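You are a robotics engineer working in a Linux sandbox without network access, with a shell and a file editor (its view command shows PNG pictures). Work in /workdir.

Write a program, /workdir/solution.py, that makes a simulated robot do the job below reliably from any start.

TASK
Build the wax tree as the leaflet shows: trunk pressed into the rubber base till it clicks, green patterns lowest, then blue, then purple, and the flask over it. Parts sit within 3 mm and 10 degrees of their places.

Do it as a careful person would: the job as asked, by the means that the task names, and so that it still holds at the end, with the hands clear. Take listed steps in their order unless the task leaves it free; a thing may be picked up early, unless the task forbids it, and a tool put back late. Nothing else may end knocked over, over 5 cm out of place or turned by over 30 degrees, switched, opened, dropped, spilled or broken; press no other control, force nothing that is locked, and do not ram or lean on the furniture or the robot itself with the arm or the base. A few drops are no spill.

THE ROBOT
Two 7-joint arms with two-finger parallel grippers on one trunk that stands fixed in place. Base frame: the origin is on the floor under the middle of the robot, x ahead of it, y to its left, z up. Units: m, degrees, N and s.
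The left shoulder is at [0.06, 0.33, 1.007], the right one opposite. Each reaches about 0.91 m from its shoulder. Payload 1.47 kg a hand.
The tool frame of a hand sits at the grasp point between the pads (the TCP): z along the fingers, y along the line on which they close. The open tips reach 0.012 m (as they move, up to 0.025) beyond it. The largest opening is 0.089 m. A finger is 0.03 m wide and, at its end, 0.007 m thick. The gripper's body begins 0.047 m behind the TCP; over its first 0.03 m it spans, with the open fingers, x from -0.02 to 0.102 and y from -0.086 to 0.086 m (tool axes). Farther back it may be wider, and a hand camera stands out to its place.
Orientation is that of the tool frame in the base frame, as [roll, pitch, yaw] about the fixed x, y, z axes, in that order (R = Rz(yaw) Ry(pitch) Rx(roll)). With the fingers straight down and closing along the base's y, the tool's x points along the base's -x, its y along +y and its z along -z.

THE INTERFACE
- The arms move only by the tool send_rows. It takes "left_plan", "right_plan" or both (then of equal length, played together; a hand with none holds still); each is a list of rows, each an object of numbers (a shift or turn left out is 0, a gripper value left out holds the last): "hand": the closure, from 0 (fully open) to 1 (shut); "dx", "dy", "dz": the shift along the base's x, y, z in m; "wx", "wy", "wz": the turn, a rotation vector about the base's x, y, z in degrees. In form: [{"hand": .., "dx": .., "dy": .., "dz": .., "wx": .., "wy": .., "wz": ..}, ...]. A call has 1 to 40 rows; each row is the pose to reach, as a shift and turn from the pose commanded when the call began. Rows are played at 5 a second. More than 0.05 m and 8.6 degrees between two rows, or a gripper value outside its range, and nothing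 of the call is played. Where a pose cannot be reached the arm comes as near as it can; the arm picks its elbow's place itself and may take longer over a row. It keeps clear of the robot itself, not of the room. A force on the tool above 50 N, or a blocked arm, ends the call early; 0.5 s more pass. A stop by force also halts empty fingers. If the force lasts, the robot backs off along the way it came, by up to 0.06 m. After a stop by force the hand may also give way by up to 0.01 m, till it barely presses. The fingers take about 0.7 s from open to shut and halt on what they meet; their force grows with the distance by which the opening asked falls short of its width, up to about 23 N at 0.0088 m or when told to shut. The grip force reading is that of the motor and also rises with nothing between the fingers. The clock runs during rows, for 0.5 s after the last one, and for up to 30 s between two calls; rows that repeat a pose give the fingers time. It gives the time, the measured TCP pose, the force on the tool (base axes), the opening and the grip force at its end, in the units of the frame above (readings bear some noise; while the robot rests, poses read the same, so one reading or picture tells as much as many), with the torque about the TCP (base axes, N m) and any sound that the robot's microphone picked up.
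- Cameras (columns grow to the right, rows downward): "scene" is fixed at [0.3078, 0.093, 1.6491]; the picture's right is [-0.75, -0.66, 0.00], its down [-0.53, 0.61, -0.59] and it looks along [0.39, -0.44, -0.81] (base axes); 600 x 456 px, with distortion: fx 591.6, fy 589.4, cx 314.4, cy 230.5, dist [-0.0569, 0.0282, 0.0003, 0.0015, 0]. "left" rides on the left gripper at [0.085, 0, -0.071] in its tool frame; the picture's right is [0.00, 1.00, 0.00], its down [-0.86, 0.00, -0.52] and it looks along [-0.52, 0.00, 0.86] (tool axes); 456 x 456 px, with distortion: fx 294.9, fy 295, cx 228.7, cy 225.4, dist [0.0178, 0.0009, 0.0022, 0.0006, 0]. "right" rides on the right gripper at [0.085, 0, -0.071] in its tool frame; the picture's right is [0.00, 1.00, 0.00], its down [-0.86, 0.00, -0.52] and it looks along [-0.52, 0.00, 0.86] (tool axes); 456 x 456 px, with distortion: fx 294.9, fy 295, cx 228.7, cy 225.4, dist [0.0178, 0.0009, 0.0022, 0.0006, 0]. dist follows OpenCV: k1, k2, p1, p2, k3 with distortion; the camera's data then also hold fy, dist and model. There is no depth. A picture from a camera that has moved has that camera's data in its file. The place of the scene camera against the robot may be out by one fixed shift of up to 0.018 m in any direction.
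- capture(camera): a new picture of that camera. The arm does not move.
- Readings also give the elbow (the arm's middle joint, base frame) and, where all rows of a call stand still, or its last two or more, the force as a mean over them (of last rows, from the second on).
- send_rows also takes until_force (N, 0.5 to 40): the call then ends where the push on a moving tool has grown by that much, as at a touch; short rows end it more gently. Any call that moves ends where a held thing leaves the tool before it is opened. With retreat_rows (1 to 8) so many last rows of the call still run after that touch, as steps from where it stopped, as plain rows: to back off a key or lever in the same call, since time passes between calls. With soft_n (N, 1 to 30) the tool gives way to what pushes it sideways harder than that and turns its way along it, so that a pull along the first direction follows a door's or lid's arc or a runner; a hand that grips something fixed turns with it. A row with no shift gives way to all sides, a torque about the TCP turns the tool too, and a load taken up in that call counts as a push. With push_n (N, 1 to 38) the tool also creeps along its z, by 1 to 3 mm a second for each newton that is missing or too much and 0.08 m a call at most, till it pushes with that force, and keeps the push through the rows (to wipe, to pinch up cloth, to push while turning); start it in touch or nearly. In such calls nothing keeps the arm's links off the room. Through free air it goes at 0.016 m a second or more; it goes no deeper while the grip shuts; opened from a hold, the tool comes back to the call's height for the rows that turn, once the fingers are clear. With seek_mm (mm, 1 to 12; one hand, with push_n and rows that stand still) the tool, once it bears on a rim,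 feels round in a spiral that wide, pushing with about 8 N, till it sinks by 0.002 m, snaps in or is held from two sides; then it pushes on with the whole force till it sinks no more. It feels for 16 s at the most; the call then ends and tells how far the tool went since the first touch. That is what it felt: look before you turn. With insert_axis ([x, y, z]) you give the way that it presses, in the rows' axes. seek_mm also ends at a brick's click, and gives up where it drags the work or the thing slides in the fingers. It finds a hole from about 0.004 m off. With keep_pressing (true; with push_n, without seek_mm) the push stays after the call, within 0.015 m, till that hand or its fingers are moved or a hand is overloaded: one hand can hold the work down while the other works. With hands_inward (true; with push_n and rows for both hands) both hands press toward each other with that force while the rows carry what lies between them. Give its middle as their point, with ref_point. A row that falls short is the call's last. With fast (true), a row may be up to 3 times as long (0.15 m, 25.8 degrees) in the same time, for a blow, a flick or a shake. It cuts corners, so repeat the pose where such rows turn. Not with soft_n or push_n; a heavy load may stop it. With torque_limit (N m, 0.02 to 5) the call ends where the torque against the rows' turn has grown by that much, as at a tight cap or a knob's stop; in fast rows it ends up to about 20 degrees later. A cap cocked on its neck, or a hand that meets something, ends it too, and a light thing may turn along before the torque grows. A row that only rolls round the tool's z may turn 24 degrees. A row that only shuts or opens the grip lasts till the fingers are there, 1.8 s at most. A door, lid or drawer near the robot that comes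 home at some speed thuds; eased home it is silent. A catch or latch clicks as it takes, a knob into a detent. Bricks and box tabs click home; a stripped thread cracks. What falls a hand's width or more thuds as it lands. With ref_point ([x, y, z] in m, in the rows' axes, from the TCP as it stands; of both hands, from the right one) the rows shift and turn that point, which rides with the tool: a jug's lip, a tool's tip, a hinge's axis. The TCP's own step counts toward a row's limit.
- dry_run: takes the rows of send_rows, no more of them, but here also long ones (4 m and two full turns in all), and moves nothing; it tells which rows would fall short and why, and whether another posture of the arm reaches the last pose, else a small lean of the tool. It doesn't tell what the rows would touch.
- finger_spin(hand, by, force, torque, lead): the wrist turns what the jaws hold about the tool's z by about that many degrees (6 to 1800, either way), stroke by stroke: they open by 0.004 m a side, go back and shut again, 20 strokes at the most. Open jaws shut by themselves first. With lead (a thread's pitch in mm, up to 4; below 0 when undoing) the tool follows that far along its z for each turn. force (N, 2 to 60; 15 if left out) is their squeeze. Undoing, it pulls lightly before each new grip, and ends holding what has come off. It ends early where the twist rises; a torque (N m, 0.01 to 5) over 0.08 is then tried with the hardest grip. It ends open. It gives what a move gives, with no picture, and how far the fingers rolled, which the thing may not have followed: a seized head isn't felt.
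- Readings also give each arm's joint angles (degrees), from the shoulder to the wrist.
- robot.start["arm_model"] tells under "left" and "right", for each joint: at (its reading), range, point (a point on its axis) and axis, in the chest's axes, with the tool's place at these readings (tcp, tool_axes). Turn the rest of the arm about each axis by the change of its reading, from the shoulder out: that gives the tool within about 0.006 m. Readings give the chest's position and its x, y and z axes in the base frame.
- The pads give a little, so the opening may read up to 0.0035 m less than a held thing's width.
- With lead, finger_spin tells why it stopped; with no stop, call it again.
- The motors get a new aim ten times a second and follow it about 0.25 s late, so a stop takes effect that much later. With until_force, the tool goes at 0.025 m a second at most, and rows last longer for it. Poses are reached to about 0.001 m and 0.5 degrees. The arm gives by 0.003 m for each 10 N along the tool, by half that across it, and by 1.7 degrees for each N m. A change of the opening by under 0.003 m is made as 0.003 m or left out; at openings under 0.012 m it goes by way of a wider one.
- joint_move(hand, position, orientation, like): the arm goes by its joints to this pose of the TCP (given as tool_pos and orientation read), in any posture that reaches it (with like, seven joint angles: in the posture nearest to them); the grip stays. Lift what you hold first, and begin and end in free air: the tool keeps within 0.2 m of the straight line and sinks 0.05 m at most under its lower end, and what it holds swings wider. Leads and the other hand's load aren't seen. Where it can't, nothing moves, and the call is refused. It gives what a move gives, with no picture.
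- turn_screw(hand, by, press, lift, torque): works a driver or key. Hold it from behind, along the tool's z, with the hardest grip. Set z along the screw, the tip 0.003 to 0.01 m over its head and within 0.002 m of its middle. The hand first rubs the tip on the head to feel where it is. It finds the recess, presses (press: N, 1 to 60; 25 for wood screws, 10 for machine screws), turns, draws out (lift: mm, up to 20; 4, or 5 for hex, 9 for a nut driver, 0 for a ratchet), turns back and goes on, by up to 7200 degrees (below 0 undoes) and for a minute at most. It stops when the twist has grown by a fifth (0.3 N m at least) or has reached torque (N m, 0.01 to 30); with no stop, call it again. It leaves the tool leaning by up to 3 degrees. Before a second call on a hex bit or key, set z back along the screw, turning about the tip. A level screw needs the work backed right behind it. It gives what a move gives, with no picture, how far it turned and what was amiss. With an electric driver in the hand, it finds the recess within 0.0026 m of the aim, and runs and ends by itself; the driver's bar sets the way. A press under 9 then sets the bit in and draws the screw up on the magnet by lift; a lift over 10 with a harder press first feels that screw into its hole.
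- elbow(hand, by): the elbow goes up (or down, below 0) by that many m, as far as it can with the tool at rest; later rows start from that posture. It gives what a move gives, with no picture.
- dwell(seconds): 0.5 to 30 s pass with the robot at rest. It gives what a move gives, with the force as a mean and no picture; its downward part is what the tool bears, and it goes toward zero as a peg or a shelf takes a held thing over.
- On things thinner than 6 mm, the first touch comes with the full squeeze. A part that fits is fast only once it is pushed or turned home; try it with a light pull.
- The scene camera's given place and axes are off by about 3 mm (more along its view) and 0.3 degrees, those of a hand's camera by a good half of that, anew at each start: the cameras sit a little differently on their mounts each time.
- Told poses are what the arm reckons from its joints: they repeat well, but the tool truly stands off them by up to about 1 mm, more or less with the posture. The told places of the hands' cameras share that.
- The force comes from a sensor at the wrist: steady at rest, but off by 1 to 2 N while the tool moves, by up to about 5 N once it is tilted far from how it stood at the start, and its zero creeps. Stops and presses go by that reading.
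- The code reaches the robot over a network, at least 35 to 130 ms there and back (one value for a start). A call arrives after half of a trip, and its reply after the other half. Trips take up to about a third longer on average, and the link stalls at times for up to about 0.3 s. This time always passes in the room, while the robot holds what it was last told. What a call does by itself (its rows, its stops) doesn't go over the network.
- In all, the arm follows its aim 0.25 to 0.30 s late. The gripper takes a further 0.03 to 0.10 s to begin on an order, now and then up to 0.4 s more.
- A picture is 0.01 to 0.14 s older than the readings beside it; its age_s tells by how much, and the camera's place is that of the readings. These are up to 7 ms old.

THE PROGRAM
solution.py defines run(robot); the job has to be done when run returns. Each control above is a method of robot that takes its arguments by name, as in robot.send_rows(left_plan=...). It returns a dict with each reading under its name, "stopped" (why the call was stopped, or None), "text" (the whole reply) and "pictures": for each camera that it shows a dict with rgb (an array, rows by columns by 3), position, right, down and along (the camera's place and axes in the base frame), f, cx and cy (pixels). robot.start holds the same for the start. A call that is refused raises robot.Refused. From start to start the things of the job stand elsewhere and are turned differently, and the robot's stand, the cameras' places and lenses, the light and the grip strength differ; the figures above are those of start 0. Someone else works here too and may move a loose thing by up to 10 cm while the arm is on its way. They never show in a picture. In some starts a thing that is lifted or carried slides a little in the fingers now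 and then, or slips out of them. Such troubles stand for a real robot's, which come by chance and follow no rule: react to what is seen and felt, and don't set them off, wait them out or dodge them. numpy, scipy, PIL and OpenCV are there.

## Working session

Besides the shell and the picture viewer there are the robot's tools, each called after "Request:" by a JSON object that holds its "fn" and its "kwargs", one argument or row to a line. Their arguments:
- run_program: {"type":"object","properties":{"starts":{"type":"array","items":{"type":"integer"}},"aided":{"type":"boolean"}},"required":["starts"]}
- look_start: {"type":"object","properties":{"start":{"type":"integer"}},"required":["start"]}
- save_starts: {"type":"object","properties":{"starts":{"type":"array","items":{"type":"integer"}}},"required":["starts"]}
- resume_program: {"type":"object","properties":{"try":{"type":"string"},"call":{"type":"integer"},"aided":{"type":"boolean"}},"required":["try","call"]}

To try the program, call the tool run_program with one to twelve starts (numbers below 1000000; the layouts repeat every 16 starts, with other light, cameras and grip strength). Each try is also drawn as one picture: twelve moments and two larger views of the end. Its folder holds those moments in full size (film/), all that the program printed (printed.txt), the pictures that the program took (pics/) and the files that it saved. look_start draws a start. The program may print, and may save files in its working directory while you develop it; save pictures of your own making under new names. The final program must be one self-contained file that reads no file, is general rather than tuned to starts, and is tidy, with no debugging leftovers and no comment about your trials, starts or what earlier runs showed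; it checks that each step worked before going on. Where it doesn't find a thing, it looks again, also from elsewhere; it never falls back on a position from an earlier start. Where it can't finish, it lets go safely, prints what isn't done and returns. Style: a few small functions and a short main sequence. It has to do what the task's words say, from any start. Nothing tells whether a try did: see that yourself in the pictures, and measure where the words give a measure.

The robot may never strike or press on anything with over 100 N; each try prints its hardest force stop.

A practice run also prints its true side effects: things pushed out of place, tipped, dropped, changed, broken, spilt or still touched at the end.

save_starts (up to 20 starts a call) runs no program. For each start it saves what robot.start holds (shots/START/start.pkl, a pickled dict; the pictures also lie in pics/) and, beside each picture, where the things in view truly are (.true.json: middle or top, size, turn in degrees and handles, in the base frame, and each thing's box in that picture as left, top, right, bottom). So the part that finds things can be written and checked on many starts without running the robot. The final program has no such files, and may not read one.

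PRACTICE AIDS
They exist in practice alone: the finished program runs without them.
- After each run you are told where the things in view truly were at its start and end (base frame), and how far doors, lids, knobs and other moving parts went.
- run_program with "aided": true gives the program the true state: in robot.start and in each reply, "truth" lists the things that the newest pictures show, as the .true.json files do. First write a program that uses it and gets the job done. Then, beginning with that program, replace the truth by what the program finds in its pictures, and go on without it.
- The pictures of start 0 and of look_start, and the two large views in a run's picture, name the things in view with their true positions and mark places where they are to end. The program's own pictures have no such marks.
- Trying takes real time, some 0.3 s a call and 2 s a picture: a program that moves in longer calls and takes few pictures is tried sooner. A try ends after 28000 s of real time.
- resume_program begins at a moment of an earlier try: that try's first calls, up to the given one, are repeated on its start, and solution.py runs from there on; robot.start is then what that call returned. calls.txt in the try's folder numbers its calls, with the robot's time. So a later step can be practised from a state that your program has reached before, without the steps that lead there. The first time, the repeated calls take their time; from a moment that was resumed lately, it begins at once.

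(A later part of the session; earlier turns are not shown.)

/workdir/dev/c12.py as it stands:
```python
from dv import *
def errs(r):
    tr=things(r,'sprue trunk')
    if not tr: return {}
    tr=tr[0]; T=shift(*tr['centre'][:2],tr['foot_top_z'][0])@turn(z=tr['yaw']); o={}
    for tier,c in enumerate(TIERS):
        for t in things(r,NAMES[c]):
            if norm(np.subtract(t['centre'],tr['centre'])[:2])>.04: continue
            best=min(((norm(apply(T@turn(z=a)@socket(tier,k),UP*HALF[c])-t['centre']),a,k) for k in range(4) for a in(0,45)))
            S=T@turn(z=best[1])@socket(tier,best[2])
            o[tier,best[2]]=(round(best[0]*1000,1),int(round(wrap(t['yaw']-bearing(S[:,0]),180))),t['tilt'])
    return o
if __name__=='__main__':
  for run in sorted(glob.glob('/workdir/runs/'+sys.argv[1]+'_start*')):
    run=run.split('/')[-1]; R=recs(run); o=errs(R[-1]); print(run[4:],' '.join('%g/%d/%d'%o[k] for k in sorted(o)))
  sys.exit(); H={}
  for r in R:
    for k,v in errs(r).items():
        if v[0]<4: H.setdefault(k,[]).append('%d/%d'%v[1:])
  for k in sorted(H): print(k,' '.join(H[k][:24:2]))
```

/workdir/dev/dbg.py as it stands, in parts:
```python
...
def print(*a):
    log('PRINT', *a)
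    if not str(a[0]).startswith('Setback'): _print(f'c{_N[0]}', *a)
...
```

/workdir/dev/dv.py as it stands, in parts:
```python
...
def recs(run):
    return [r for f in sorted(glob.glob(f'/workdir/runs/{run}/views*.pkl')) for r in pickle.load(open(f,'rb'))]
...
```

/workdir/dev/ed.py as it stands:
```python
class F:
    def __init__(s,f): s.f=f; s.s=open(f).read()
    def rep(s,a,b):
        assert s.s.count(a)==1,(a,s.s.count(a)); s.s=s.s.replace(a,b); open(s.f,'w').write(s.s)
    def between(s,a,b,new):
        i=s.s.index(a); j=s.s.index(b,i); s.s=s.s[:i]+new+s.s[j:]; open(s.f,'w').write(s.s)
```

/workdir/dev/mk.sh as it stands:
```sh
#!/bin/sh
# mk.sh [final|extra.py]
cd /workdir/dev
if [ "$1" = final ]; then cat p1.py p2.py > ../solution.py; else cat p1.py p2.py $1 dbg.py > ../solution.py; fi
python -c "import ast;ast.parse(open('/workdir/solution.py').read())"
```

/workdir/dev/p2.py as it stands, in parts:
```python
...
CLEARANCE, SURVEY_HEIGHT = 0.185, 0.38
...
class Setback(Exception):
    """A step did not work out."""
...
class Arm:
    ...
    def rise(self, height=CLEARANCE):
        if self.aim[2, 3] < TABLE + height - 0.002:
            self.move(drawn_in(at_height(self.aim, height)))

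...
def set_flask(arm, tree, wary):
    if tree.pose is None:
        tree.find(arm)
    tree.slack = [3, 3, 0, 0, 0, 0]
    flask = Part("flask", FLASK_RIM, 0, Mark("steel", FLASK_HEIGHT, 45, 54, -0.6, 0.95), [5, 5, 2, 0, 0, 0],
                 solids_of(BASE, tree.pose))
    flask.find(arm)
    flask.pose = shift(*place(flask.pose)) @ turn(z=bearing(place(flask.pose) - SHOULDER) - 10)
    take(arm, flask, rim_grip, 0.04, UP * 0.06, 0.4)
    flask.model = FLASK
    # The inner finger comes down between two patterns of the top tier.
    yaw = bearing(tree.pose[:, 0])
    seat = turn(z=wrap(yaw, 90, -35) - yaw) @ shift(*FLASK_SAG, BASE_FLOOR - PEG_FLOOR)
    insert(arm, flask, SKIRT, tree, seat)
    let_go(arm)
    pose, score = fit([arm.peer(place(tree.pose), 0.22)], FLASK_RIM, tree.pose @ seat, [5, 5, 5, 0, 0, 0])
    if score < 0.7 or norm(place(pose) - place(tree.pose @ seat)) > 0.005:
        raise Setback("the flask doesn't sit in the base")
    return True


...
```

```bash
cd /workdir/dev; ./l4 028 500; python c12.py 028 | tail -12 | cut -c1-220
```

```text
17: t2 g9 g0 g1 g1 
  DROPc171 [199 miss] [255 miss] LAY H4 g1 [545 tier end 4] 
  DROPc565 LAY LAY H3 b1 [776 tier end 1]  
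  DROPc796 LAY H4 p1 [957 tier end 1]
32: t2 g8 g0 g8 g1 g-0 
  DROPc174 LAY [231 slip] H4 g7 g0 [342 tier end 4] 
  DROPc362 LAY LAY LAY H3 b0 [643 tier end 1]  
  DROPc663 [686 hand down] [714 miss] [737 hand down] [765 miss] [788 hand down] [808 hand has no room] [826 hand has no room] [844 hand has no room] [862 hand has no room] [862 tier end 0]
33: t2 g1 g8 g8 g0 g0 
  DROPc173 LAY H4 g1 [472 tier end 4] 
  DROPc492 LAY H3 b9 b0 [670 tier end 1] 
  DROPc690 LAY H3 p8 p2 [868 tier end 1]
40: t2 g0 g1 g8 g0 
  DROPc171 LAY H4 g1 [346 tier end 4] 
  DROPc366 LAY H9 H5 LAY H10 H7 H3 LAY [907 slip] [951 slip] H8 H6 H3 b9 b9 b9 b8 b8 b8 b1 [1132 tier end 1]  
  DROPc1152 [1175 hand down] [1198 hand down] [1221 hand down] [1244 hand down] [1264 hand has no room] [1282 hand has no room] [1300 hand has no room] [1318 hand has no room] [1336 hand has no room] [1336 tier end 0]
start17 1.5/9/51 2.2/11/50 2.4/11/50 1.5/10/51 1.5/1/50
start32 1.8/-3/50 1.8/-12/50 1.8/-12/50 1.8/11/51 1.6/-12/50 95/25/88
start33 2.1/-12/51 2.2/-12/51 1.1/9/50 1.6/-11/51 1.3/0/50
start40 1.3/11/50 1.9/-11/50 2.1/11/50 1.3/12/50 1.8/-65/50 94.9/25/88
```

```bash
cd /workdir/dev; cat c12.py; for r in 008 009 010 011 012 014 015 016 017 018 019 020 021 022 023 024 025 026 027 028; do timeout 100 python c12.py $r 2>/dev/null | awk -v r=$r '{for(i=2;i<=NF;i++){split($i,a,"/"); if(a[1]<6){n++; if(a[2]>14||a[2]<-14||a[1]>2.8) s=s" "$1":"$i}}} END{print r,n,s}'; done
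```

```text
from dv import *
def errs(r):
    tr=things(r,'sprue trunk')
    if not tr: return {}
    tr=tr[0]; T=shift(*tr['centre'][:2],tr['foot_top_z'][0])@turn(z=tr['yaw']); o={}
    for tier,c in enumerate(TIERS):
        for t in things(r,NAMES[c]):
            if norm(np.subtract(t['centre'],tr['centre'])[:2])>.04: continue
            best=min(((norm(apply(T@turn(z=a)@socket(tier,k),UP*HALF[c])-t['centre']),a,k) for k in range(4) for a in(0,45)))
            S=T@turn(z=best[1])@socket(tier,best[2])
            o[tier,best[2]]=(round(best[0]*1000,1),int(round(wrap(t['yaw']-bearing(S[:,0]),180))),t['tilt'])
    return o
if __name__=='__main__':
  for run in sorted(glob.glob('/workdir/runs/'+sys.argv[1]+'_start*')):
    run=run.split('/')[-1]; R=recs(run); o=errs(R[-1]); print(run[4:],' '.join('%g/%d/%d'%o[k] for k in sorted(o)))
  sys.exit(); H={}
  for r in R:
    for k,v in errs(r).items():
        if v[0]<4: H.setdefault(k,[]).append('%d/%d'%v[1:])
  for k in sorted(H): print(k,' '.join(H[k][:24:2]))
008  
009  
010 26 
011 138  start0:2/26/50 start0:1.7/15/50 start9:1.5/-49/50
012 6 
014  
015 4 
016 5 
017 12 
018 143  start36:1.6/-49/50 start43:1.2/-65/50 start46:1.9/50/50
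019 67  start36:1.4/-49/51 start36:0.6/-67/48 start36:1.7/-49/50 start38:2.7/-50/51 start38:1.7/-49/50 start38:1.7/-49/50 start42:1.6/-49/51 start42:0.7/-52/49 start42:1.9/-49/50 start42:1/-84/50 start44:1.5/-65/51 start44:2.1/63/50 start44:1.4/51/48 start44:0.8/-62/50 start44:1.6/-61/49 start45:1.3/-64/51 start45:1.8/65/50 start45:1.3/65/50 start46:2.4/-57/51 start46:2.1/49/50 start46:1.6/65/50
020 50  start36:2.4/-49/51 start36:1.2/63/47 start36:1.2/-15/48 start36:2.6/65/50 start36:1.4/58/49 start37:2.5/66/51 start37:2.1/-49/50 start37:1.2/65/50 start37:2.4/-49/50 start37:1.3/63/49 start37:1.5/-65/50 start38:2.3/-49/51 start38:1.8/52/50 start38:1.2/68/48 start38:1.6/-52/48 start40:2.6/-49/51 start40:2.1/-49/50 start40:1.9/84/50 start40:1.5/-49/50 start40:1.4/-42/49 start40:1.4/23/49 start43:1.3/50/47
021  
022 12  start36:1.4/20/50
023 71  start43:2/-49/50
024 48  start40:0.6/-18/48
025 16 
026 20 
027 39  start37:2.1/-15/50
028 20  start40:1.8/-65/50
```

```bash
cd /workdir/dev; grep -E "fit (aim|track|examine)|PUSH|FEEL|mv take" ../runs/028_start40/log.txt | awk -F'[c ]' '($2>1015 && $2<1085)' | grep -v "red+black" | cut -c1-150
```

```text
c1026 mv take [ 565.1 -351.2 819.6] yaw -118 lean -19   off [-0.1 0.4 0.4] f [ 0.3 0.3 -0.1] w 0.02 1.5 [ 10 17 -18 124 38 39 80]
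c1032 fit aim v131 blue q 0.51 at [ 612. -241.8 774.7] yaw 98.7 head 126 tilt 0.3 ax 0.00 d [-0. -0.4 -1.4 -0.1 0.2 -1.2]
c1032 fit aim v131 black q 1.00 at [ 611.3 -240.9 746. ] yaw 100.0 head 0 tilt 0.0 ax 0.00 d [1.3 0.3 0. 0. 0. 0. ]
c1032 fit track v131 black q 1.00 at [ 611.3 -240.9 746. ] yaw 100.0 head 0 tilt 0.0 ax 0.00 d [1.3 0.3 0. 0. 0. 0. ]
c1035 PUSH blue hole nudge [0. 0.] felt [0.2 0.3 8.2] farther 0
c1036 PUSH blue hole nudge [0. 0.] felt [ 0.3 -0.2 6.5] farther 0
c1037 PUSH blue hole nudge [0. 0.] felt [-0.3 0.2 2.7] farther 0
c1055 fit examine v134,135,136,137 blue q 0.77 at [ 612.2 -240.3 746.9] yaw -82.9 head -94 tilt 8.1 ax 0.03 d [ 4.6 -1. 0.9 12.5 -2.5 -179. ]
c1055 fit examine v134,135,136,137 blue q 0.78 at [ 612. -240.4 746.8] yaw -82.3 head -92 tilt 8.0 ax 0.02 d [ 0. -0.2 -0. -0.4 -0. 0.6]
c1060 fit track v138 blue q 0.86 at [ 611.8 -245.3 746. ] yaw -82.7 head 158 tilt 0.3 ax 0.00 d [ 4.9 -0.9 0. 0.2 -0.1 -0.4]
c1062 mv take [ 611.6 -244.6 791.2] yaw 97 lean -10 4  off [ 0.3 0.2 -0.1] f [-0.2 0.1 0.1] w 0.0248 0.1 [ 14 31 -2 106 -13 45 -76]
c1064 mv take [ 611.6 -244.6 821.2] yaw 97 lean -10   off [-0.1 -0.2 0.1] f [-0.1 0.1 -0.1] w 0.0104 28.2 [ 14 27 -2 106 -12 49 -77]
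c1069 fit aim v140 blue q 0.76 at [ 687.3 -393.8 829.7] yaw 150.4 head 150 tilt 53.5 ax 0.01 d [-3.5 0.2 -0.2 0.7 8.6 0. ]
c1071 FEEL -0.6 True
c1073 PUSH blue base nudge [0. 0.] felt [-0.9 0. 9. ] farther 0
c1074 PUSH blue base nudge [0. 0.] felt [-0.6 0.1 8.8] farther 0
c1075 PUSH blue base nudge [0. 0.] felt [-0.9 0. 8.8] farther 0
c1077 fit aim v141 blue q 0.83 at [ 686.4 -392.6 829.7] yaw 150.2 head 150 tilt 44.9 ax 0.00 d [-1.9 -0.2 1.8 -0.3 -0.2 -0.1]
c1079 FEEL -1.0 True
c1081 PUSH blue base nudge [0. 0.] felt [-0.7 0.1 8.1] farther 0
c1082 PUSH blue base nudge [0. 0.] felt [-0.3 0.2 7.9] farther 0
c1083 PUSH blue base nudge [0. 0.] felt [-0.2 0.1 8. ] farther 0
```

```bash
cd /workdir/dev; ls ../runs/019_start36 | head -20 | tr '\n' ' '; cat > c37.py <<'E'
from c12 import *
import dv
for run in sys.argv[1:]:
    R=recs(run); H={}
    for r in R:
        for k,v in errs(r).items():
            if v[0]<4: H.setdefault(k,[]).append((r['call'],v[1]))
    for k in sorted(H):
        if max(abs(v) for c,v in H[k])>20:
            s=[H[k][0]]+[b for a,b in zip(H[k],H[k][1:]) if abs(a[1]-b[1])>4]
            print(run,k,' '.join('c%d:%d'%x for x in s[:12]))
E
python c37.py 018_start36 018_start43 018_start46 023_start43 028_start40 011_start0 011_start9 019_start36 019_start44 020_start37 022_start36; ./l4 019 200 | head -8; ./l4 020 200 | head -4; ./l4 023 200 | head -8
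```

```text
calls.txt film film.png log.txt pics printed.txt solution.py views00.pkl views01.pkl views02.pkl views03.pkl views04.pkl views05.pkl views06.pkl views07.pkl views08.pkl views09.pkl views10.pkl views11.pkl views12.pkl 018_start36 (2, 2) c332:0 c371:-52
018_start43 (0, 2) c177:1 c200:10 c424:7 c446:-2 c489:-12 c497:-21 c527:-7 c662:-3
018_start43 (1, 3) c209:1 c247:12 c497:-65
018_start46 (1, 0) c293:1 c317:-25 c336:-12
018_start46 (1, 3) c249:4 c317:38 c352:41 c375:49
023_start43 (1, 3) c249:0 c292:11 c444:-39 c474:-49
028_start40 (1, 2) c1136:-6 c1179:-13 c1202:-61
011_start0 (1, 1) c317:-6 c344:-11 c425:-14 c453:26
011_start9 (1, 1) c291:2 c318:-47
011_start9 (1, 3) c229:-1 c253:-9 c291:-22 c318:-11 c382:-6
019_start36 (0, 0) c330:-44 c347:-50 c886:-55 c1034:-49
019_start36 (1, 2) c647:56 c691:53 c886:55 c930:58 c995:65 c1146:-4 c1179:16
019_start36 (1, 3) c691:54 c742:49 c930:60 c995:49 c1034:61 c1111:66 c1179:-15
019_start36 (2, 0) c1034:-40 c1111:-49 c1146:-64
019_start36 (2, 1) c1111:-63 c1146:-49
019_start36 (2, 2) c914:3 c959:13 c1146:34 c1179:4
019_start44 (0, 0) c189:-49 c344:-50 c397:-57
019_start44 (1, 2) c271:53 c315:47 c618:63
019_start44 (1, 3) c315:53 c579:55
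019_start44 (2, 0) c579:-49 c618:-62
019_start44 (2, 1) c618:-61
020_start37 (0, 0) c194:41 c211:50 c294:57 c318:62
020_start37 (1, 0) c545:-51 c807:-78 c846:-84 c907:-75 c938:-49
020_start37 (1, 1) c586:-7 c807:66 c846:-1 c870:42 c907:60 c938:4
020_start37 (1, 2) c278:-49 c807:34 c846:-11 c870:12 c907:-59 c938:11
020_start37 (1, 3) c318:-1 c341:7 c846:-59 c870:-37 c907:-32 c938:65
020_start37 (2, 0) c745:-56 c780:-49 c807:32 c846:-12 c870:-45 c907:11 c938:-52
020_start37 (2, 1) c780:1 c807:33 c846:-3 c907:29 c938:10
020_start37 (2, 2) c614:3 c630:9 c846:-48 c870:-78 c907:11 c938:65
020_start37 (2, 3) c706:-2 c745:9 c807:60 c846:-19 c870:-61 c907:57 c938:-65
36: t2 g-0 [87 slide 5.6 0.4 4] [104 slid] H8 H8 H8 H11 ..42.. H12 [243 won't go in]  g8 g8 g1 g2 [320 roll -32] DRA [374 was hemmed in] DRA [407 was hemmed in] [423 no can be found] DRA [455 was hemm
38: t2 g1 [73 slide 5.6 0.4 4] [89 slid] g-0 g10 g10 g9 g10 g2 [187 roll -32] g1 [256 miss] b1 [282 roll 45] b9 b8 b1 [328 roll 45] [341 slide 4.7 -0.3 6] [357 slid] b1 b1 p2 [496 slide 2.9 -3.1 -2] p
42: t2 g0 [86 slide 5.6 0.4 4] [102 slid] g1 g-0 [177 roll -32] g0 b1 [258 roll 45] [287 slid] b1 [340 roll 45] [361 slide 4.7 -0.3 6] [378 slid] b1 LAY LAY H1 b3 p1 [630 slide 2.9 -3.1 -2] p1 p1 [674
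44: t2 g-1 [86 slide 5.6 0.4 4] [103 slid] g-1 g-0 [179 roll -32] g-1 b-0 [261 roll 45] b-1 [305 roll 45] [318 slide 4.7 -0.3 6] [334 slid] b10 b-1 b-0 p0 [474 slide 2.9 -3.1 -2] [491 slid] p1 p8 p0 [
45: t2 g-0 [87 slide 5.6 0.4 4] [104 slid] g8 g0 g0 [180 roll -32] g8 g-0 b1 [263 roll 45] b0 [307 roll 45] [320 slide 4.7 -0.3 6] [336 slid] b0 LAY LAY H53 H13 H9 H9 ..17.. H6 [544 hole is no longer]
46: t2 g-1 [74 slide 5.6 0.4 4] [90 slid] g0 g-1 [180 roll -32] g-1 b0 [247 roll 45] b-0 [290 roll 45] [303 slide 4.7 -0.3 6] [319 slid] b-1 b2 [471 no can be found] p1 [517 slide 2.9 -3.1 -2] [533 sl
36: t2 g1 [87 slide 1.2 3.0 -0] g1 g0 [131 roll -38] [160 slid] H-3 [205 sits badly] H2 g8 g-0 b1 [312 roll 38] b-0 [365 slide 2.7 -1.6 3] [381 slid] H10 H10 H10 H10 H10 H10 H-0 b1 [428 roll 38] b0 p1
37: t2 g0 [87 slide -2.7 3.9 -5] [104 slid] [109 sits badly] g1 g0 [184 roll 30] g0 b8 b1 [268 roll -38] b1 [321 slide 5.8 -4.6 -2] [337 slid] H9 H9 H9 H9 ..34.. H5 [446 slid] H7 H7 H7 H8 ..25.. H2 b1
38: t2 g-0 [73 slide 4.6 6.7 0] [90 slid] H10 H10 H10 H10 H10 H10 H-1 g1 g0 [180 roll -30] g0 b1 [238 roll 38] b1 [291 slide 0.6 3.8 3] b0 [308 roll 38] b0 p2 [403 slide -4.4 -4.8 4] [420 slid] H10 H1
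39: t2 g0 [86 slide -5.5 3.3 -6] [102 slid] [106 sits badly] g-0 [177 EXC TypeError("object of]
37: t14 t14 t14 t2 g0 [99 slide -2.3 -5.6 1] g-0 g-0 [174 slide 2.6 4.8 -0] g0 b0 [251 slide 1.6 -2.6 1] b-1 b1 [326 slide -7.9 -3.8 -5] H9 H9 H9 H9 H9 H9 H-1 [365 slid so far that fingers] b0 p2 [457
38: t2 g1 [78 slide -0.6 -3.8 -0] g9 g1 g1 [155 slide -3.3 0.9 0] g1 b0 [230 slide -4.4 -1.7 5] b1 b13 b12 b11 b12 ..16.. b2 [352 slide -4.0 -2.8 2] b8 b1 p1 [429 slide 2.2 -6.6 2] p2 p2 [492 slide -3
39: t12 t11 t2 g1 [94 slide 3.1 -4.5 -5] g0 g8 g1 [169 slide -6.1 5.4 -0] H10 H10 H10 H10 H10 H9 H-0 [206 slid so far that fingers] g0 b0 [297 slide -0.6 5.6 -5] b0 b1 [371 slide 7.3 -2.9 -4] b1 p1 [4
40: t2 g0 [92 slide -5.8 -0.7 3] g1 g1 [166 slide 8.9 0.9 -5] g1 b1 [241 slide -1.5 -4.6 -1] b1 b1 [315 slide 2.1 4.5 5] b1 p9 p1 [391 slide -0.3 3.0 3] p2 p8 p2 [453 slide -1.5 -5.8 -5] p1 [488 hand 
41: t2 g0 [91 slide -2.4 -5.5 -5] g1 g1 [166 slide -5.5 2.2 -1] g0 b1 [242 slide 3.6 0.2 1] b1 b0 [317 slide -3.4 1.3 -5] b1 p2 [393 slide 1.9 -3.4 5] p1 p1 [453 slide 4.7 5.8 2] p1 f11 f11 f1
43: t2 g2 [93 slide 6.2 0.6 -6] g10 g10 g10 g11 ..11.. g3 g1 [189 slide -0.2 -7.0 1] g8 g1 b1 [265 slide -0.8 8.6 -5] b1 b1 [339 slide 2.3 2.5 -3] b1 p2 [414 slide 0.2 5.3 1] p1 p1 [477 slide -1.8 5.4
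```

```bash
cd /workdir/dev; f(){ echo "== $1"; grep -E " mv |PRINT|!" ../runs/$1/log.txt | awk -F'[c ]' -v a=$2 -v b=$3 '($2>a && $2<=b)' | sed -E 's/\[ /[/g' | grep -E "HALT|PRINT|!|turn_tree" | sed -E 's/ +mv ([a-z_]+) .* (f \[[^]]*\]).*/ \1 \2/' | cut -c1-70 | tr '\n' ';'; echo; }; f 018_start43 480 497; f 018_start46 293 317; f 018_start36 332 371; f 023_start43 425 444; f 011_start9 291 318; python - <<'E'
from c12 import *
for run,k,a,b in (('023_start43',(1,3),380,480),('018_start43',(1,3),440,530),('018_start46',(1,3),280,380),('018_start36',(2,2),320,400)):
    print(run,' '.join('c%d:%d/%d'%(r['call'],*errs(r)[k][1:]) for r in recs(run) if a<r['call']<b and k in errs(r)))
E
```

```text
== 018_start43
c491 take f [1. -0.5 -0.1];c493 PRINT Setback: the fingers didn't get the purple pattern;
== 018_start46
c315 insert f [-0.2 0. 0.5];
== 018_start36
c341 turn_tree f [0. 0.5 -1.5];c342 turn_tree f [0. 0.4 0.2];c365 insert f [0.8 1.8 0.8];
== 023_start43
c430 feel_tip f [-1.2 0.4 -0.2];c437 push f [-0.3 0.7 0. ];
== 011_start9
c312   ! send_rows stopped in row 18 (right hand): the force on the to;c312   mv [658.4 -450.8  860.4] yaw 60 {'until_force': 3} HALT err [-0;
023_start43 c382:11/50 c388:11/50 c398:11/50 c402:11/50 c414:11/50 c418:11/50 c428:11/50 c434:11/50 c444:-39/47 c447:-39/47 c451:-39/47 c458:-39/47 c464:-39/47 c474:-49/50 c477:-49/50
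018_start43 c441:11/50 c446:11/50 c455:11/50 c458:11/50 c460:11/50 c467:12/50 c470:12/50 c472:12/50 c474:12/50 c476:12/50 c478:12/50 c480:12/50 c482:12/50 c485:12/50 c489:12/52 c497:-65/50 c500:-65/50 c502:-65/50 c504:-65/50 c506:-65/50 c508:-65/50 c510:-65/50 c512:-65/50 c515:-65/50 c519:-65/50 c527:-62/49
018_start46 c284:9/50 c293:5/49 c295:5/49 c298:5/49 c302:5/49 c310:5/49 c312:5/49 c317:38/48 c322:38/48 c327:38/48 c336:35/49 c340:35/49 c352:41/47 c356:41/47 c364:41/47 c366:41/47 c375:49/50 c378:49/50
018_start36 c332:0/50 c336:0/50 c348:1/50 c360:1/50 c362:1/50 c371:-52/50 c374:-52/50 c385:-52/50 c387:-52/50 c396:-49/50 c399:-49/50
```

```bash
cd /workdir/dev; cp p2.py p2_v8.py; ./mk.sh rig4.py
```

```text
(no output)
```

Request:
{"fn": "run_program", "kwargs": {
  "starts": [35,36,39,41,42,46],
  "aided": true
}}

```text
start 35: the program ran to its end; ended at 1592 s after 871 calls; force stops 0; side effects: none; picture: runs/029_start35/film.png
truly, at the start (base frame, m): rubber sprue base middle [0.663, -0.378, 0.752], turned -82.0 degrees; wax band pattern middle [0.58, -0.113, 0.763], turned -86.0 degrees; wax band pattern middle [0.583, -0.155, 0.763], turned -86.0 degrees; wax band pattern middle [0.586, -0.197, 0.763], turned -86.0 degrees; wax band pattern middle [0.588, -0.239, 0.763], turned -86.0 degrees; wax signet pattern middle [0.626, -0.11, 0.764], turned -86.0 degrees; wax signet pattern middle [0.629, -0.152, 0.764], turned -86.0 degrees; wax signet pattern middle [0.631, -0.194, 0.764], turned -86.0 degrees; wax signet pattern middle [0.634, -0.236, 0.764], turned -86.0 degrees; wax bezel pattern middle [0.672, -0.108, 0.766], turned -86.0 degrees; wax bezel pattern middle [0.675, -0.15, 0.766], turned -86.0 degrees;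 wax bezel pattern middle [0.677, -0.192, 0.766], turned -86.0 degrees; wax bezel pattern middle [0.68, -0.233, 0.766], turned -86.0 degrees; casting flask middle [0.747, -0.59, 0.805], turned -62.0 degrees; wax sprue trunk middle [0.584, -0.513, 0.801], turned -65.0 degrees; pattern block middle [0.63, -0.173, 0.748], turned -86.0 degrees
truly, at the end (base frame, m): rubber sprue base middle [0.665, -0.378, 0.752], turned 131.0 degrees; wax band pattern middle [0.667, -0.357, 0.791], turned 74.0 degrees; wax band pattern middle [0.665, -0.399, 0.791], turned -87.0 degrees; wax band pattern middle [0.644, -0.377, 0.791], turned -173.0 degrees; wax band pattern middle [0.687, -0.38, 0.791], turned -16.0 degrees; wax signet pattern middle [0.68, -0.395, 0.819], turned -61.0 degrees; wax signet pattern middle [0.649, -0.393, 0.819], turned -128.0 degrees; wax signet pattern middle [0.683, -0.364, 0.819], turned 30.0 degrees; wax signet pattern middle [0.651, -0.361, 0.819], turned 142.0 degrees; wax bezel pattern middle [0.663, -0.401, 0.846], turned -105.0 degrees; wax bezel pattern middle [0.642, -0.377, 0.846], turned -173.0 degrees; wax bezel pattern middle [0.667, -0.355, 0.846], turned 97.0 degrees; wax bezel pattern middle [0.689, -0.379, 0.846], turned 7.0 degrees; casting flask middle [0.666, -0.377, 0.813], turned -92.0 degrees; wax sprue trunk middle [0.665, -0.378, 0.806], turned 131.0 degrees; trunk holder middle [0.584, -0.513, 0.75], turned -65.0 degrees
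c871 The wax tree is built.
c871 pics 193 setbacks 13 real s 1369

start 36: the program ran to its end; ended at 1582 s after 883 calls; force stops 0; side effects: none; picture: runs/029_start36/film.png
truly, at the start (base frame, m): rubber sprue base middle [0.688, -0.374, 0.752], turned -56.0 degrees; wax band pattern middle [0.6, -0.072, 0.763], turned -102.0 degrees; wax band pattern middle [0.592, -0.114, 0.763], turned -102.0 degrees; wax band pattern middle [0.583, -0.155, 0.763], turned -102.0 degrees; wax band pattern middle [0.575, -0.196, 0.763], turned -102.0 degrees; wax signet pattern middle [0.645, -0.082, 0.764], turned -102.0 degrees; wax signet pattern middle [0.637, -0.123, 0.764], turned -102.0 degrees; wax signet pattern middle [0.628, -0.164, 0.764], turned -102.0 degrees; wax signet pattern middle [0.62, -0.205, 0.764], turned -102.0 degrees; wax bezel pattern middle [0.69, -0.091, 0.766], turned -102.0 degrees; wax bezel pattern middle [0.682, -0.132, 0.766], turned -102.0 degrees; wax bezel pattern middle [0.673, -0.173, 0.766], turned -102.0 degrees; wax bezel pattern middle [0.665, -0.214, 0.766], turned -102.0 degrees; casting flask middle [0.68, -0.67, 0.805], turned -67.0 degrees; wax sprue trunk middle [0.599, -0.549, 0.801], turned -93.0 degrees; trunk holder middle [0.599, -0.549, 0.75], turned -93.0 degrees
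truly, at the end (base frame, m): rubber sprue base middle [0.697, -0.377, 0.752], turned 131.0 degrees; wax band pattern middle [0.698, -0.356, 0.791], turned 97.0 degrees; wax band pattern middle [0.695, -0.399, 0.791], turned -106.0 degrees; wax band pattern middle [0.718, -0.378, 0.791], turned 7.0 degrees; wax band pattern middle [0.675, -0.376, 0.791], turned 165.0 degrees; wax signet pattern middle [0.683, -0.36, 0.819], turned 119.0 degrees; wax signet pattern middle [0.711, -0.394, 0.819], turned -60.0 degrees; wax signet pattern middle [0.68, -0.392, 0.819], turned -128.0 degrees; wax signet pattern middle [0.713, -0.362, 0.819], turned 52.0 degrees; wax bezel pattern middle [0.674, -0.376, 0.846], turned -173.0 degrees; wax bezel pattern middle [0.72, -0.379, 0.846], turned -16.0 degrees; wax bezel pattern middle [0.696, -0.4, 0.846], turned -83.0 degrees; wax bezel pattern middle [0.698, -0.354, 0.846], turned 97.0 degrees; casting flask middle [0.697, -0.377, 0.813], turned -91.0 degrees; wax sprue trunk middle [0.697, -0.377, 0.806], turned -139.0 degrees; trunk holder middle [0.599, -0.549, 0.75], turned -93.0 degrees
c883 The wax tree is built.
c883 pics 209 setbacks 12 real s 1284

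start 39: the program ran to its end; ended at 1296 s after 720 calls; force stops 0; side effects: none; picture: runs/029_start39/film.png
truly, at the start (base frame, m): rubber sprue base middle [0.678, -0.404, 0.752], turned -61.0 degrees; wax band pattern middle [0.626, -0.05, 0.763], turned -111.0 degrees; wax band pattern middle [0.61, -0.089, 0.763], turned -111.0 degrees; wax band pattern middle [0.595, -0.128, 0.763], turned -111.0 degrees; wax band pattern middle [0.579, -0.167, 0.763], turned -111.0 degrees; wax signet pattern middle [0.668, -0.067, 0.764], turned -111.0 degrees; wax signet pattern middle [0.653, -0.106, 0.764], turned -111.0 degrees; wax signet pattern middle [0.638, -0.145, 0.764], turned -111.0 degrees; wax signet pattern middle [0.622, -0.184, 0.764], turned -111.0 degrees; wax bezel pattern middle [0.711, -0.083, 0.766], turned -111.0 degrees; wax bezel pattern middle [0.696, -0.123, 0.766], turned -111.0 degrees; wax bezel pattern middle [0.68, -0.162, 0.766], turned -111.0 degrees; wax bezel pattern middle [0.665, -0.201, 0.766], turned -111.0 degrees; casting flask middle [0.784, -0.6, 0.805], turned -66.0 degrees; wax sprue trunk middle [0.588, -0.575, 0.801], turned -102.0 degrees; trunk holder middle [0.588, -0.575, 0.75], turned -102.0 degrees
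truly, at the end (base frame, m): rubber sprue base middle [0.686, -0.403, 0.752], turned 130.0 degrees; wax band pattern middle [0.687, -0.381, 0.791], turned 93.0 degrees; wax band pattern middle [0.707, -0.404, 0.791], turned 5.0 degrees; wax band pattern middle [0.683, -0.424, 0.791], turned -107.0 degrees; wax band pattern middle [0.664, -0.401, 0.791], turned -175.0 degrees; wax signet pattern middle [0.672, -0.385, 0.819], turned 140.0 degrees; wax signet pattern middle [0.7, -0.42, 0.819], turned -40.0 degrees; wax signet pattern middle [0.703, -0.388, 0.819], turned 50.0 degrees; wax signet pattern middle [0.669, -0.417, 0.819], turned -130.0 degrees; wax bezel pattern middle [0.683, -0.426, 0.847], turned -99.0 degrees; wax bezel pattern middle [0.709, -0.405, 0.846], turned 4.0 degrees; wax bezel pattern middle [0.688, -0.379, 0.846], turned 95.0 degrees; wax bezel pattern middle [0.663, -0.4, 0.846], turned -175.0 degrees; casting flask middle [0.686, -0.403, 0.813], turned -98.0 degrees; wax sprue trunk middle [0.686, -0.403, 0.806], turned 129.0 degrees; trunk holder middle [0.588, -0.575, 0.75], turned -102.0 degrees
c720 The wax tree is built.
c720 pics 162 setbacks 9 real s 1085

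start 41: the program ran to its end; ended at 1417 s after 808 calls; force stops 0; side effects: none; picture: runs/029_start41/film.png
truly, at the start (base frame, m): rubber sprue base middle [0.667, -0.411, 0.752], turned -91.0 degrees; wax band pattern middle [0.665, -0.059, 0.763], turned -98.0 degrees; wax band pattern middle [0.659, -0.1, 0.763], turned -98.0 degrees; wax band pattern middle [0.652, -0.142, 0.763], turned -98.0 degrees; wax band pattern middle [0.646, -0.183, 0.763], turned -98.0 degrees; wax signet pattern middle [0.71, -0.066, 0.764], turned -99.0 degrees; wax signet pattern middle [0.704, -0.107, 0.764], turned -99.0 degrees; wax signet pattern middle [0.698, -0.149, 0.764], turned -99.0 degrees; wax signet pattern middle [0.692, -0.19, 0.764], turned -99.0 degrees; wax bezel pattern middle [0.756, -0.072, 0.766], turned -98.0 degrees; wax bezel pattern middle [0.75, -0.114, 0.766], turned -98.0 degrees; wax bezel pattern middle [0.743, -0.155, 0.766], turned -98.0 degrees; wax bezel pattern middle [0.737, -0.197, 0.766], turned -98.0 degrees; casting flask middle [0.733, -0.683, 0.805], turned -92.0 degrees; wax sprue trunk middle [0.653, -0.563, 0.801], turned -82.0 degrees
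truly, at the end (base frame, m): rubber sprue base middle [0.671, -0.414, 0.752], turned 128.0 degrees; wax band pattern middle [0.673, -0.392, 0.791], turned 94.0 degrees; wax band pattern middle [0.693, -0.416, 0.791], turned 4.0 degrees; wax band pattern middle [0.65, -0.411, 0.791], turned 170.0 degrees; wax band pattern middle [0.668, -0.435, 0.791], turned -109.0 degrees; wax signet pattern middle [0.685, -0.431, 0.819], turned -41.0 degrees; wax signet pattern middle [0.689, -0.4, 0.819], turned 49.0 degrees; wax signet pattern middle [0.653, -0.427, 0.819], turned -154.0 degrees; wax signet pattern middle [0.657, -0.396, 0.819], turned 139.0 degrees; wax bezel pattern middle [0.674, -0.391, 0.846], turned -86.0 degrees; wax bezel pattern middle [0.648, -0.41, 0.846], turned -18.0 degrees; wax bezel pattern middle [0.694, -0.416, 0.846], turned 4.0 degrees; wax bezel pattern middle [0.668, -0.437, 0.847], turned -100.0 degrees; casting flask middle [0.672, -0.413, 0.813], turned -118.0 degrees; wax sprue trunk middle [0.671, -0.414, 0.806], turned 128.0 degrees; trunk holder middle [0.653, -0.563, 0.75], turned -82.0 degrees
c808 The wax tree is built.
c808 pics 198 setbacks 8 real s 1177

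start 42: the program ran to its end; ended at 1207 s after 663 calls; force stops 0; side effects: none; picture: runs/029_start42/film.png
truly, at the start (base frame, m): rubber sprue base middle [0.682, -0.415, 0.752], turned -83.0 degrees; wax band pattern middle [0.649, -0.112, 0.763], turned -106.0 degrees; wax band pattern middle [0.638, -0.152, 0.763], turned -106.0 degrees; wax band pattern middle [0.627, -0.193, 0.763], turned -106.0 degrees; wax band pattern middle [0.615, -0.233, 0.763], turned -106.0 degrees; wax signet pattern middle [0.694, -0.125, 0.764], turned -106.0 degrees; wax signet pattern middle [0.682, -0.165, 0.764], turned -106.0 degrees; wax signet pattern middle [0.671, -0.205, 0.764], turned -106.0 degrees; wax signet pattern middle [0.659, -0.246, 0.764], turned -106.0 degrees; wax bezel pattern middle [0.738, -0.137, 0.766], turned -106.0 degrees; wax bezel pattern middle [0.726, -0.178, 0.766], turned -106.0 degrees; wax bezel pattern middle [0.715, -0.218, 0.766], turned -106.0 degrees; wax bezel pattern middle [0.704, -0.258, 0.766], turned -106.0 degrees; casting flask middle [0.778, -0.649, 0.805], turned -58.0 degrees; wax sprue trunk middle [0.594, -0.593, 0.801], turned -65.0 degrees; scrap tray middle [0.695, 0.1, 0.754], turned -90.0 degrees
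truly, at the end (base frame, m): rubber sprue base middle [0.687, -0.421, 0.752], turned 127.0 degrees; wax band pattern middle [0.665, -0.419, 0.791], turned -177.0 degrees; wax band pattern middle [0.684, -0.442, 0.791], turned -102.0 degrees; wax band pattern middle [0.708, -0.424, 0.791], turned -19.0 degrees; wax band pattern middle [0.689, -0.4, 0.791], turned 93.0 degrees; wax signet pattern middle [0.704, -0.407, 0.819], turned 48.0 degrees; wax signet pattern middle [0.7, -0.439, 0.819], turned -64.0 degrees; wax signet pattern middle [0.669, -0.435, 0.819], turned -132.0 degrees; wax signet pattern middle [0.673, -0.404, 0.819], turned 135.0 degrees; wax bezel pattern middle [0.664, -0.418, 0.847], turned 154.0 degrees; wax bezel pattern middle [0.689, -0.398, 0.846], turned 93.0 degrees; wax bezel pattern middle [0.683, -0.444, 0.847], turned -98.0 degrees; wax bezel pattern middle [0.709, -0.425, 0.847], turned 3.0 degrees; casting flask middle [0.687, -0.421, 0.813], turned -83.0 degrees; wax sprue trunk middle [0.687, -0.421, 0.806], turned 127.0 degrees; trunk holder middle [0.594, -0.592, 0.75], turned -65.0 degrees
c663 The wax tree is built.
c663 pics 150 setbacks 7 real s 1001

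start 46: the program ran to its end; ended at 1493 s after 844 calls; force stops 0; side effects: none; picture: runs/029_start46/film.png
truly, at the start (base frame, m): rubber sprue base middle [0.668, -0.403, 0.752], turned -119.0 degrees; wax band pattern middle [0.68, -0.088, 0.763], turned -125.0 degrees; wax band pattern middle [0.656, -0.122, 0.763], turned -125.0 degrees; wax band pattern middle [0.632, -0.156, 0.763], turned -125.0 degrees; wax band pattern middle [0.608, -0.191, 0.763], turned -125.0 degrees; wax signet pattern middle [0.718, -0.114, 0.764], turned -125.0 degrees; wax signet pattern middle [0.694, -0.149, 0.764], turned -125.0 degrees; wax signet pattern middle [0.67, -0.183, 0.764], turned -125.0 degrees; wax signet pattern middle [0.645, -0.217, 0.764], turned -125.0 degrees; wax bezel pattern middle [0.755, -0.141, 0.766], turned -125.0 degrees; wax bezel pattern middle [0.731, -0.175, 0.766], turned -125.0 degrees; wax bezel pattern middle [0.707, -0.209, 0.766], turned -125.0 degrees; wax bezel pattern middle [0.683, -0.244, 0.766], turned -125.0 degrees; casting flask middle [0.802, -0.664, 0.805], turned -101.0 degrees; wax sprue trunk middle [0.602, -0.539, 0.801], turned -89.0 degrees; trunk holder middle [0.602, -0.539, 0.75], turned -89.0 degrees
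truly, at the end (base frame, m): rubber sprue base middle [0.673, -0.402, 0.752], turned -143.0 degrees; wax band pattern middle [0.652, -0.4, 0.791], turned -176.0 degrees; wax band pattern middle [0.67, -0.423, 0.791], turned -108.0 degrees; wax band pattern middle [0.694, -0.404, 0.791], turned 4.0 degrees; wax band pattern middle [0.675, -0.38, 0.791], turned 94.0 degrees; wax signet pattern middle [0.659, -0.384, 0.819], turned 139.0 degrees; wax signet pattern middle [0.655, -0.415, 0.819], turned -151.0 degrees; wax signet pattern middle [0.686, -0.42, 0.819], turned -64.0 degrees; wax signet pattern middle [0.691, -0.389, 0.819], turned 26.0 degrees; wax bezel pattern middle [0.67, -0.425, 0.847], turned 79.0 degrees; wax bezel pattern middle [0.65, -0.399, 0.846], turned -176.0 degrees; wax bezel pattern middle [0.676, -0.379, 0.846], turned 94.0 degrees; wax bezel pattern middle [0.696, -0.404, 0.846], turned 4.0 degrees; casting flask middle [0.673, -0.401, 0.813], turned -132.0 degrees; wax sprue trunk middle [0.673, -0.402, 0.806], turned -143.0 degrees; trunk holder middle [0.601, -0.539, 0.75], turned -89.0 degrees
c844 The wax tree is built.
c844 pics 199 setbacks 11 real s 1264
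```

```bash
cd /workdir/dev; ./l4 029 1200 | sed -E 's/ is no longer[a-z ]*\]/ gone]/g; s/\[[0-9]+ /[/g; s/ [gbp]-?[012]\b//g'; python c12.py 029 | awk '{for(i=2;i<=NF;i++){split($i,a,"/"); n++; if(a[2]>14||a[2]<-14||a[1]>2.8) s=s" "$1":"$i}} END{print n,s}'; python c37.py 029_start42
```

```text
35: [S 57 -18] [base gone] [Ttr 28 12] [trunk gone] [Itr 61 10] [base gone] t2 [Tba 16 0] [Tgr 38 -19] [gone] [E0 44 14] [base gone] [Igr 50 -0] H10 H10 H10 H10 ..25.. H-1 [base gone] [Tbl 33 -20] [gone] [E1 93 -0] [base gone] [Ibl 48 -13] H-0 [base gone] [Tpu 11 -0] [gone] [Ipu 87 -21] H8 H-0 [base gone] p3 p3 p8 [Tfl 70 0] [flask gone] [Ifl 93 24] [base gone] f1
36: [S 9 -24] [Ttr 69 -23] [trunk gone] [Itr 16 0] {c44 stop4} [slip] [hand down] [hand down] LAY t2 [Tgr 27 10] [gone] [Tba 26 -14] [base gone] g8 [Tbl 15 18] [gone] [E1 77 0] [base gone] [Ibl 52 -17] H10 H10 H10 H10 H10 H10 H-0 [base gone] [Tpu 62 -0] [gone] [Ipu 15 2] p8 [Tfl 29 0] [flask gone] [Ifl 58 -1] [base gone] f13 f12 f2
39: [S 98 0] [base gone] [Ttr 15 -0] [trunk gone] [Itr 15 0] t2 [E0 10 25] [Tgr 93 -7] [gone] [Igr 32 0] H10 H0 [base gone] [Tba 87 10] [base gone] [Tbl 11 0] [Ibl 37 -0] H-0 [base gone] b8 [E1 64 -0] [base gone] p8 [Tpu 52 0] [gone] [Ipu 11 18] [Tfl 8 4] [Ifl 83 -0] [base gone] f2
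41: [S 46 16] [base gone] [Ttr 44 24] [trunk gone] [Itr 11 0] t14 t14 t14 t2 [Igr 52 -0] H-0 [base gone] g8 [Tba 69 -8] [base gone] [Ibl 64 10] H10 H10 H10 H10 H10 H0 [base gone] [Tbl 72 -2] [gone] [Tpu 84 -0] [gone] [Ipu 14 2] [Tfl 20 0] [Ifl 24 -11] [base gone] f1
42: [S 78 0] [base gone] [Ttr 40 6] [trunk gone] [Itr 93 -0] [base gone] t2 [Tba 11 -0] [Igr 18 0] g6 [E1 26 9] [base gone] [Tbl 80 14] [gone] [Ibl 15 -0] [Tpu 19 11] [gone] p8 [Tfl 38 5] [flask gone] [Ifl 11 -0] f2
46: [S 33 14] [base gone] [Ttr 15 0] [Itr 60 -10] [base gone] t2 [Tgr 76 0] [gone] [Igr 69 -0] H10 H10 H10 H10 H10 H10 H0 [base gone] [Tba 26 0] [base gone] [E1 68 0] [base gone] [Ibl 75 1] H-0 [base gone] [Tbl 19 0] [gone] [Tpu 87 0] [gone] [Ipu 23 -0] H10 H10 H10 H10 H10 H10 H-0 [base gone] [Tfl 17 17] [Ifl 63 0] [base gone] f2
72  start42:1.5/-18/48
```

```bash
cd /workdir/dev; python - <<'E'
from ed import F
f=F('p2.py')
f.rep('''        raise Setback("the flask doesn't sit in the base")
''','''        raise Setback("the flask doesn't sit in the base")
    arm.rise(SURVEY_HEIGHT)
''')
E
./mk.sh final; cat > lint.py <<'E'
import ast,re,collections
s=open('/workdir/solution.py').read(); t=ast.parse(s)
print('lines',s.count('\n'),'long',[i+1 for i,l in enumerate(s.split('\n')) if len(l)>120])
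loads=collections.Counter([n.id for n in ast.walk(t) if isinstance(n,ast.Name) and isinstance(n.ctx,ast.Load)]+[n.attr for n in ast.walk(t) if isinstance(n,ast.Attribute) and isinstance(n.ctx,ast.Load)])
names=[n.name for n in ast.walk(t) if isinstance(n,(ast.FunctionDef,ast.ClassDef))]+[n.id for n in ast.walk(t) if isinstance(n,ast.Name) and isinstance(n.ctx,ast.Store)]+[n.attr for n in ast.walk(t) if isinstance(n,ast.Attribute) and isinstance(n.ctx,ast.Store)]+[a.asname or a.name for n in ast.walk(t) if isinstance(n,(ast.Import,ast.ImportFrom)) for a in n.names]
print('unused',sorted({n for n in names if not loads[n]}))
for f in ast.walk(t):
    if isinstance(f,ast.FunctionDef):
        L={n.id for n in ast.walk(f) if isinstance(n,ast.Name) and isinstance(n.ctx,ast.Load)}
        u=[a.arg for a in f.args.args if a.arg not in L]+[n.id for n in ast.walk(f) if isinstance(n,ast.Name) and isinstance(n.ctx,ast.Store) and n.id not in L and n.id!='_']
        if u: print(f.name,u)
import builtins
args={a.arg for n in ast.walk(t) if isinstance(n,ast.arguments) for a in n.args+[x for x in (n.vararg,n.kwarg) if x]}|{n.name for n in ast.walk(t) if isinstance(n,ast.ExceptHandler)}
print('undefined',{n.id for n in ast.walk(t) if isinstance(n,ast.Name) and isinstance(n.ctx,ast.Load)}-set(names)-args-set(dir(builtins)))
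E
python lint.py; cp ../solution.py final_1.py
```

```text
lines 982 long []
unused ['_', '__init__', 'run']
calibrate ['tree']
set_flask ['wary']
undefined set()
```

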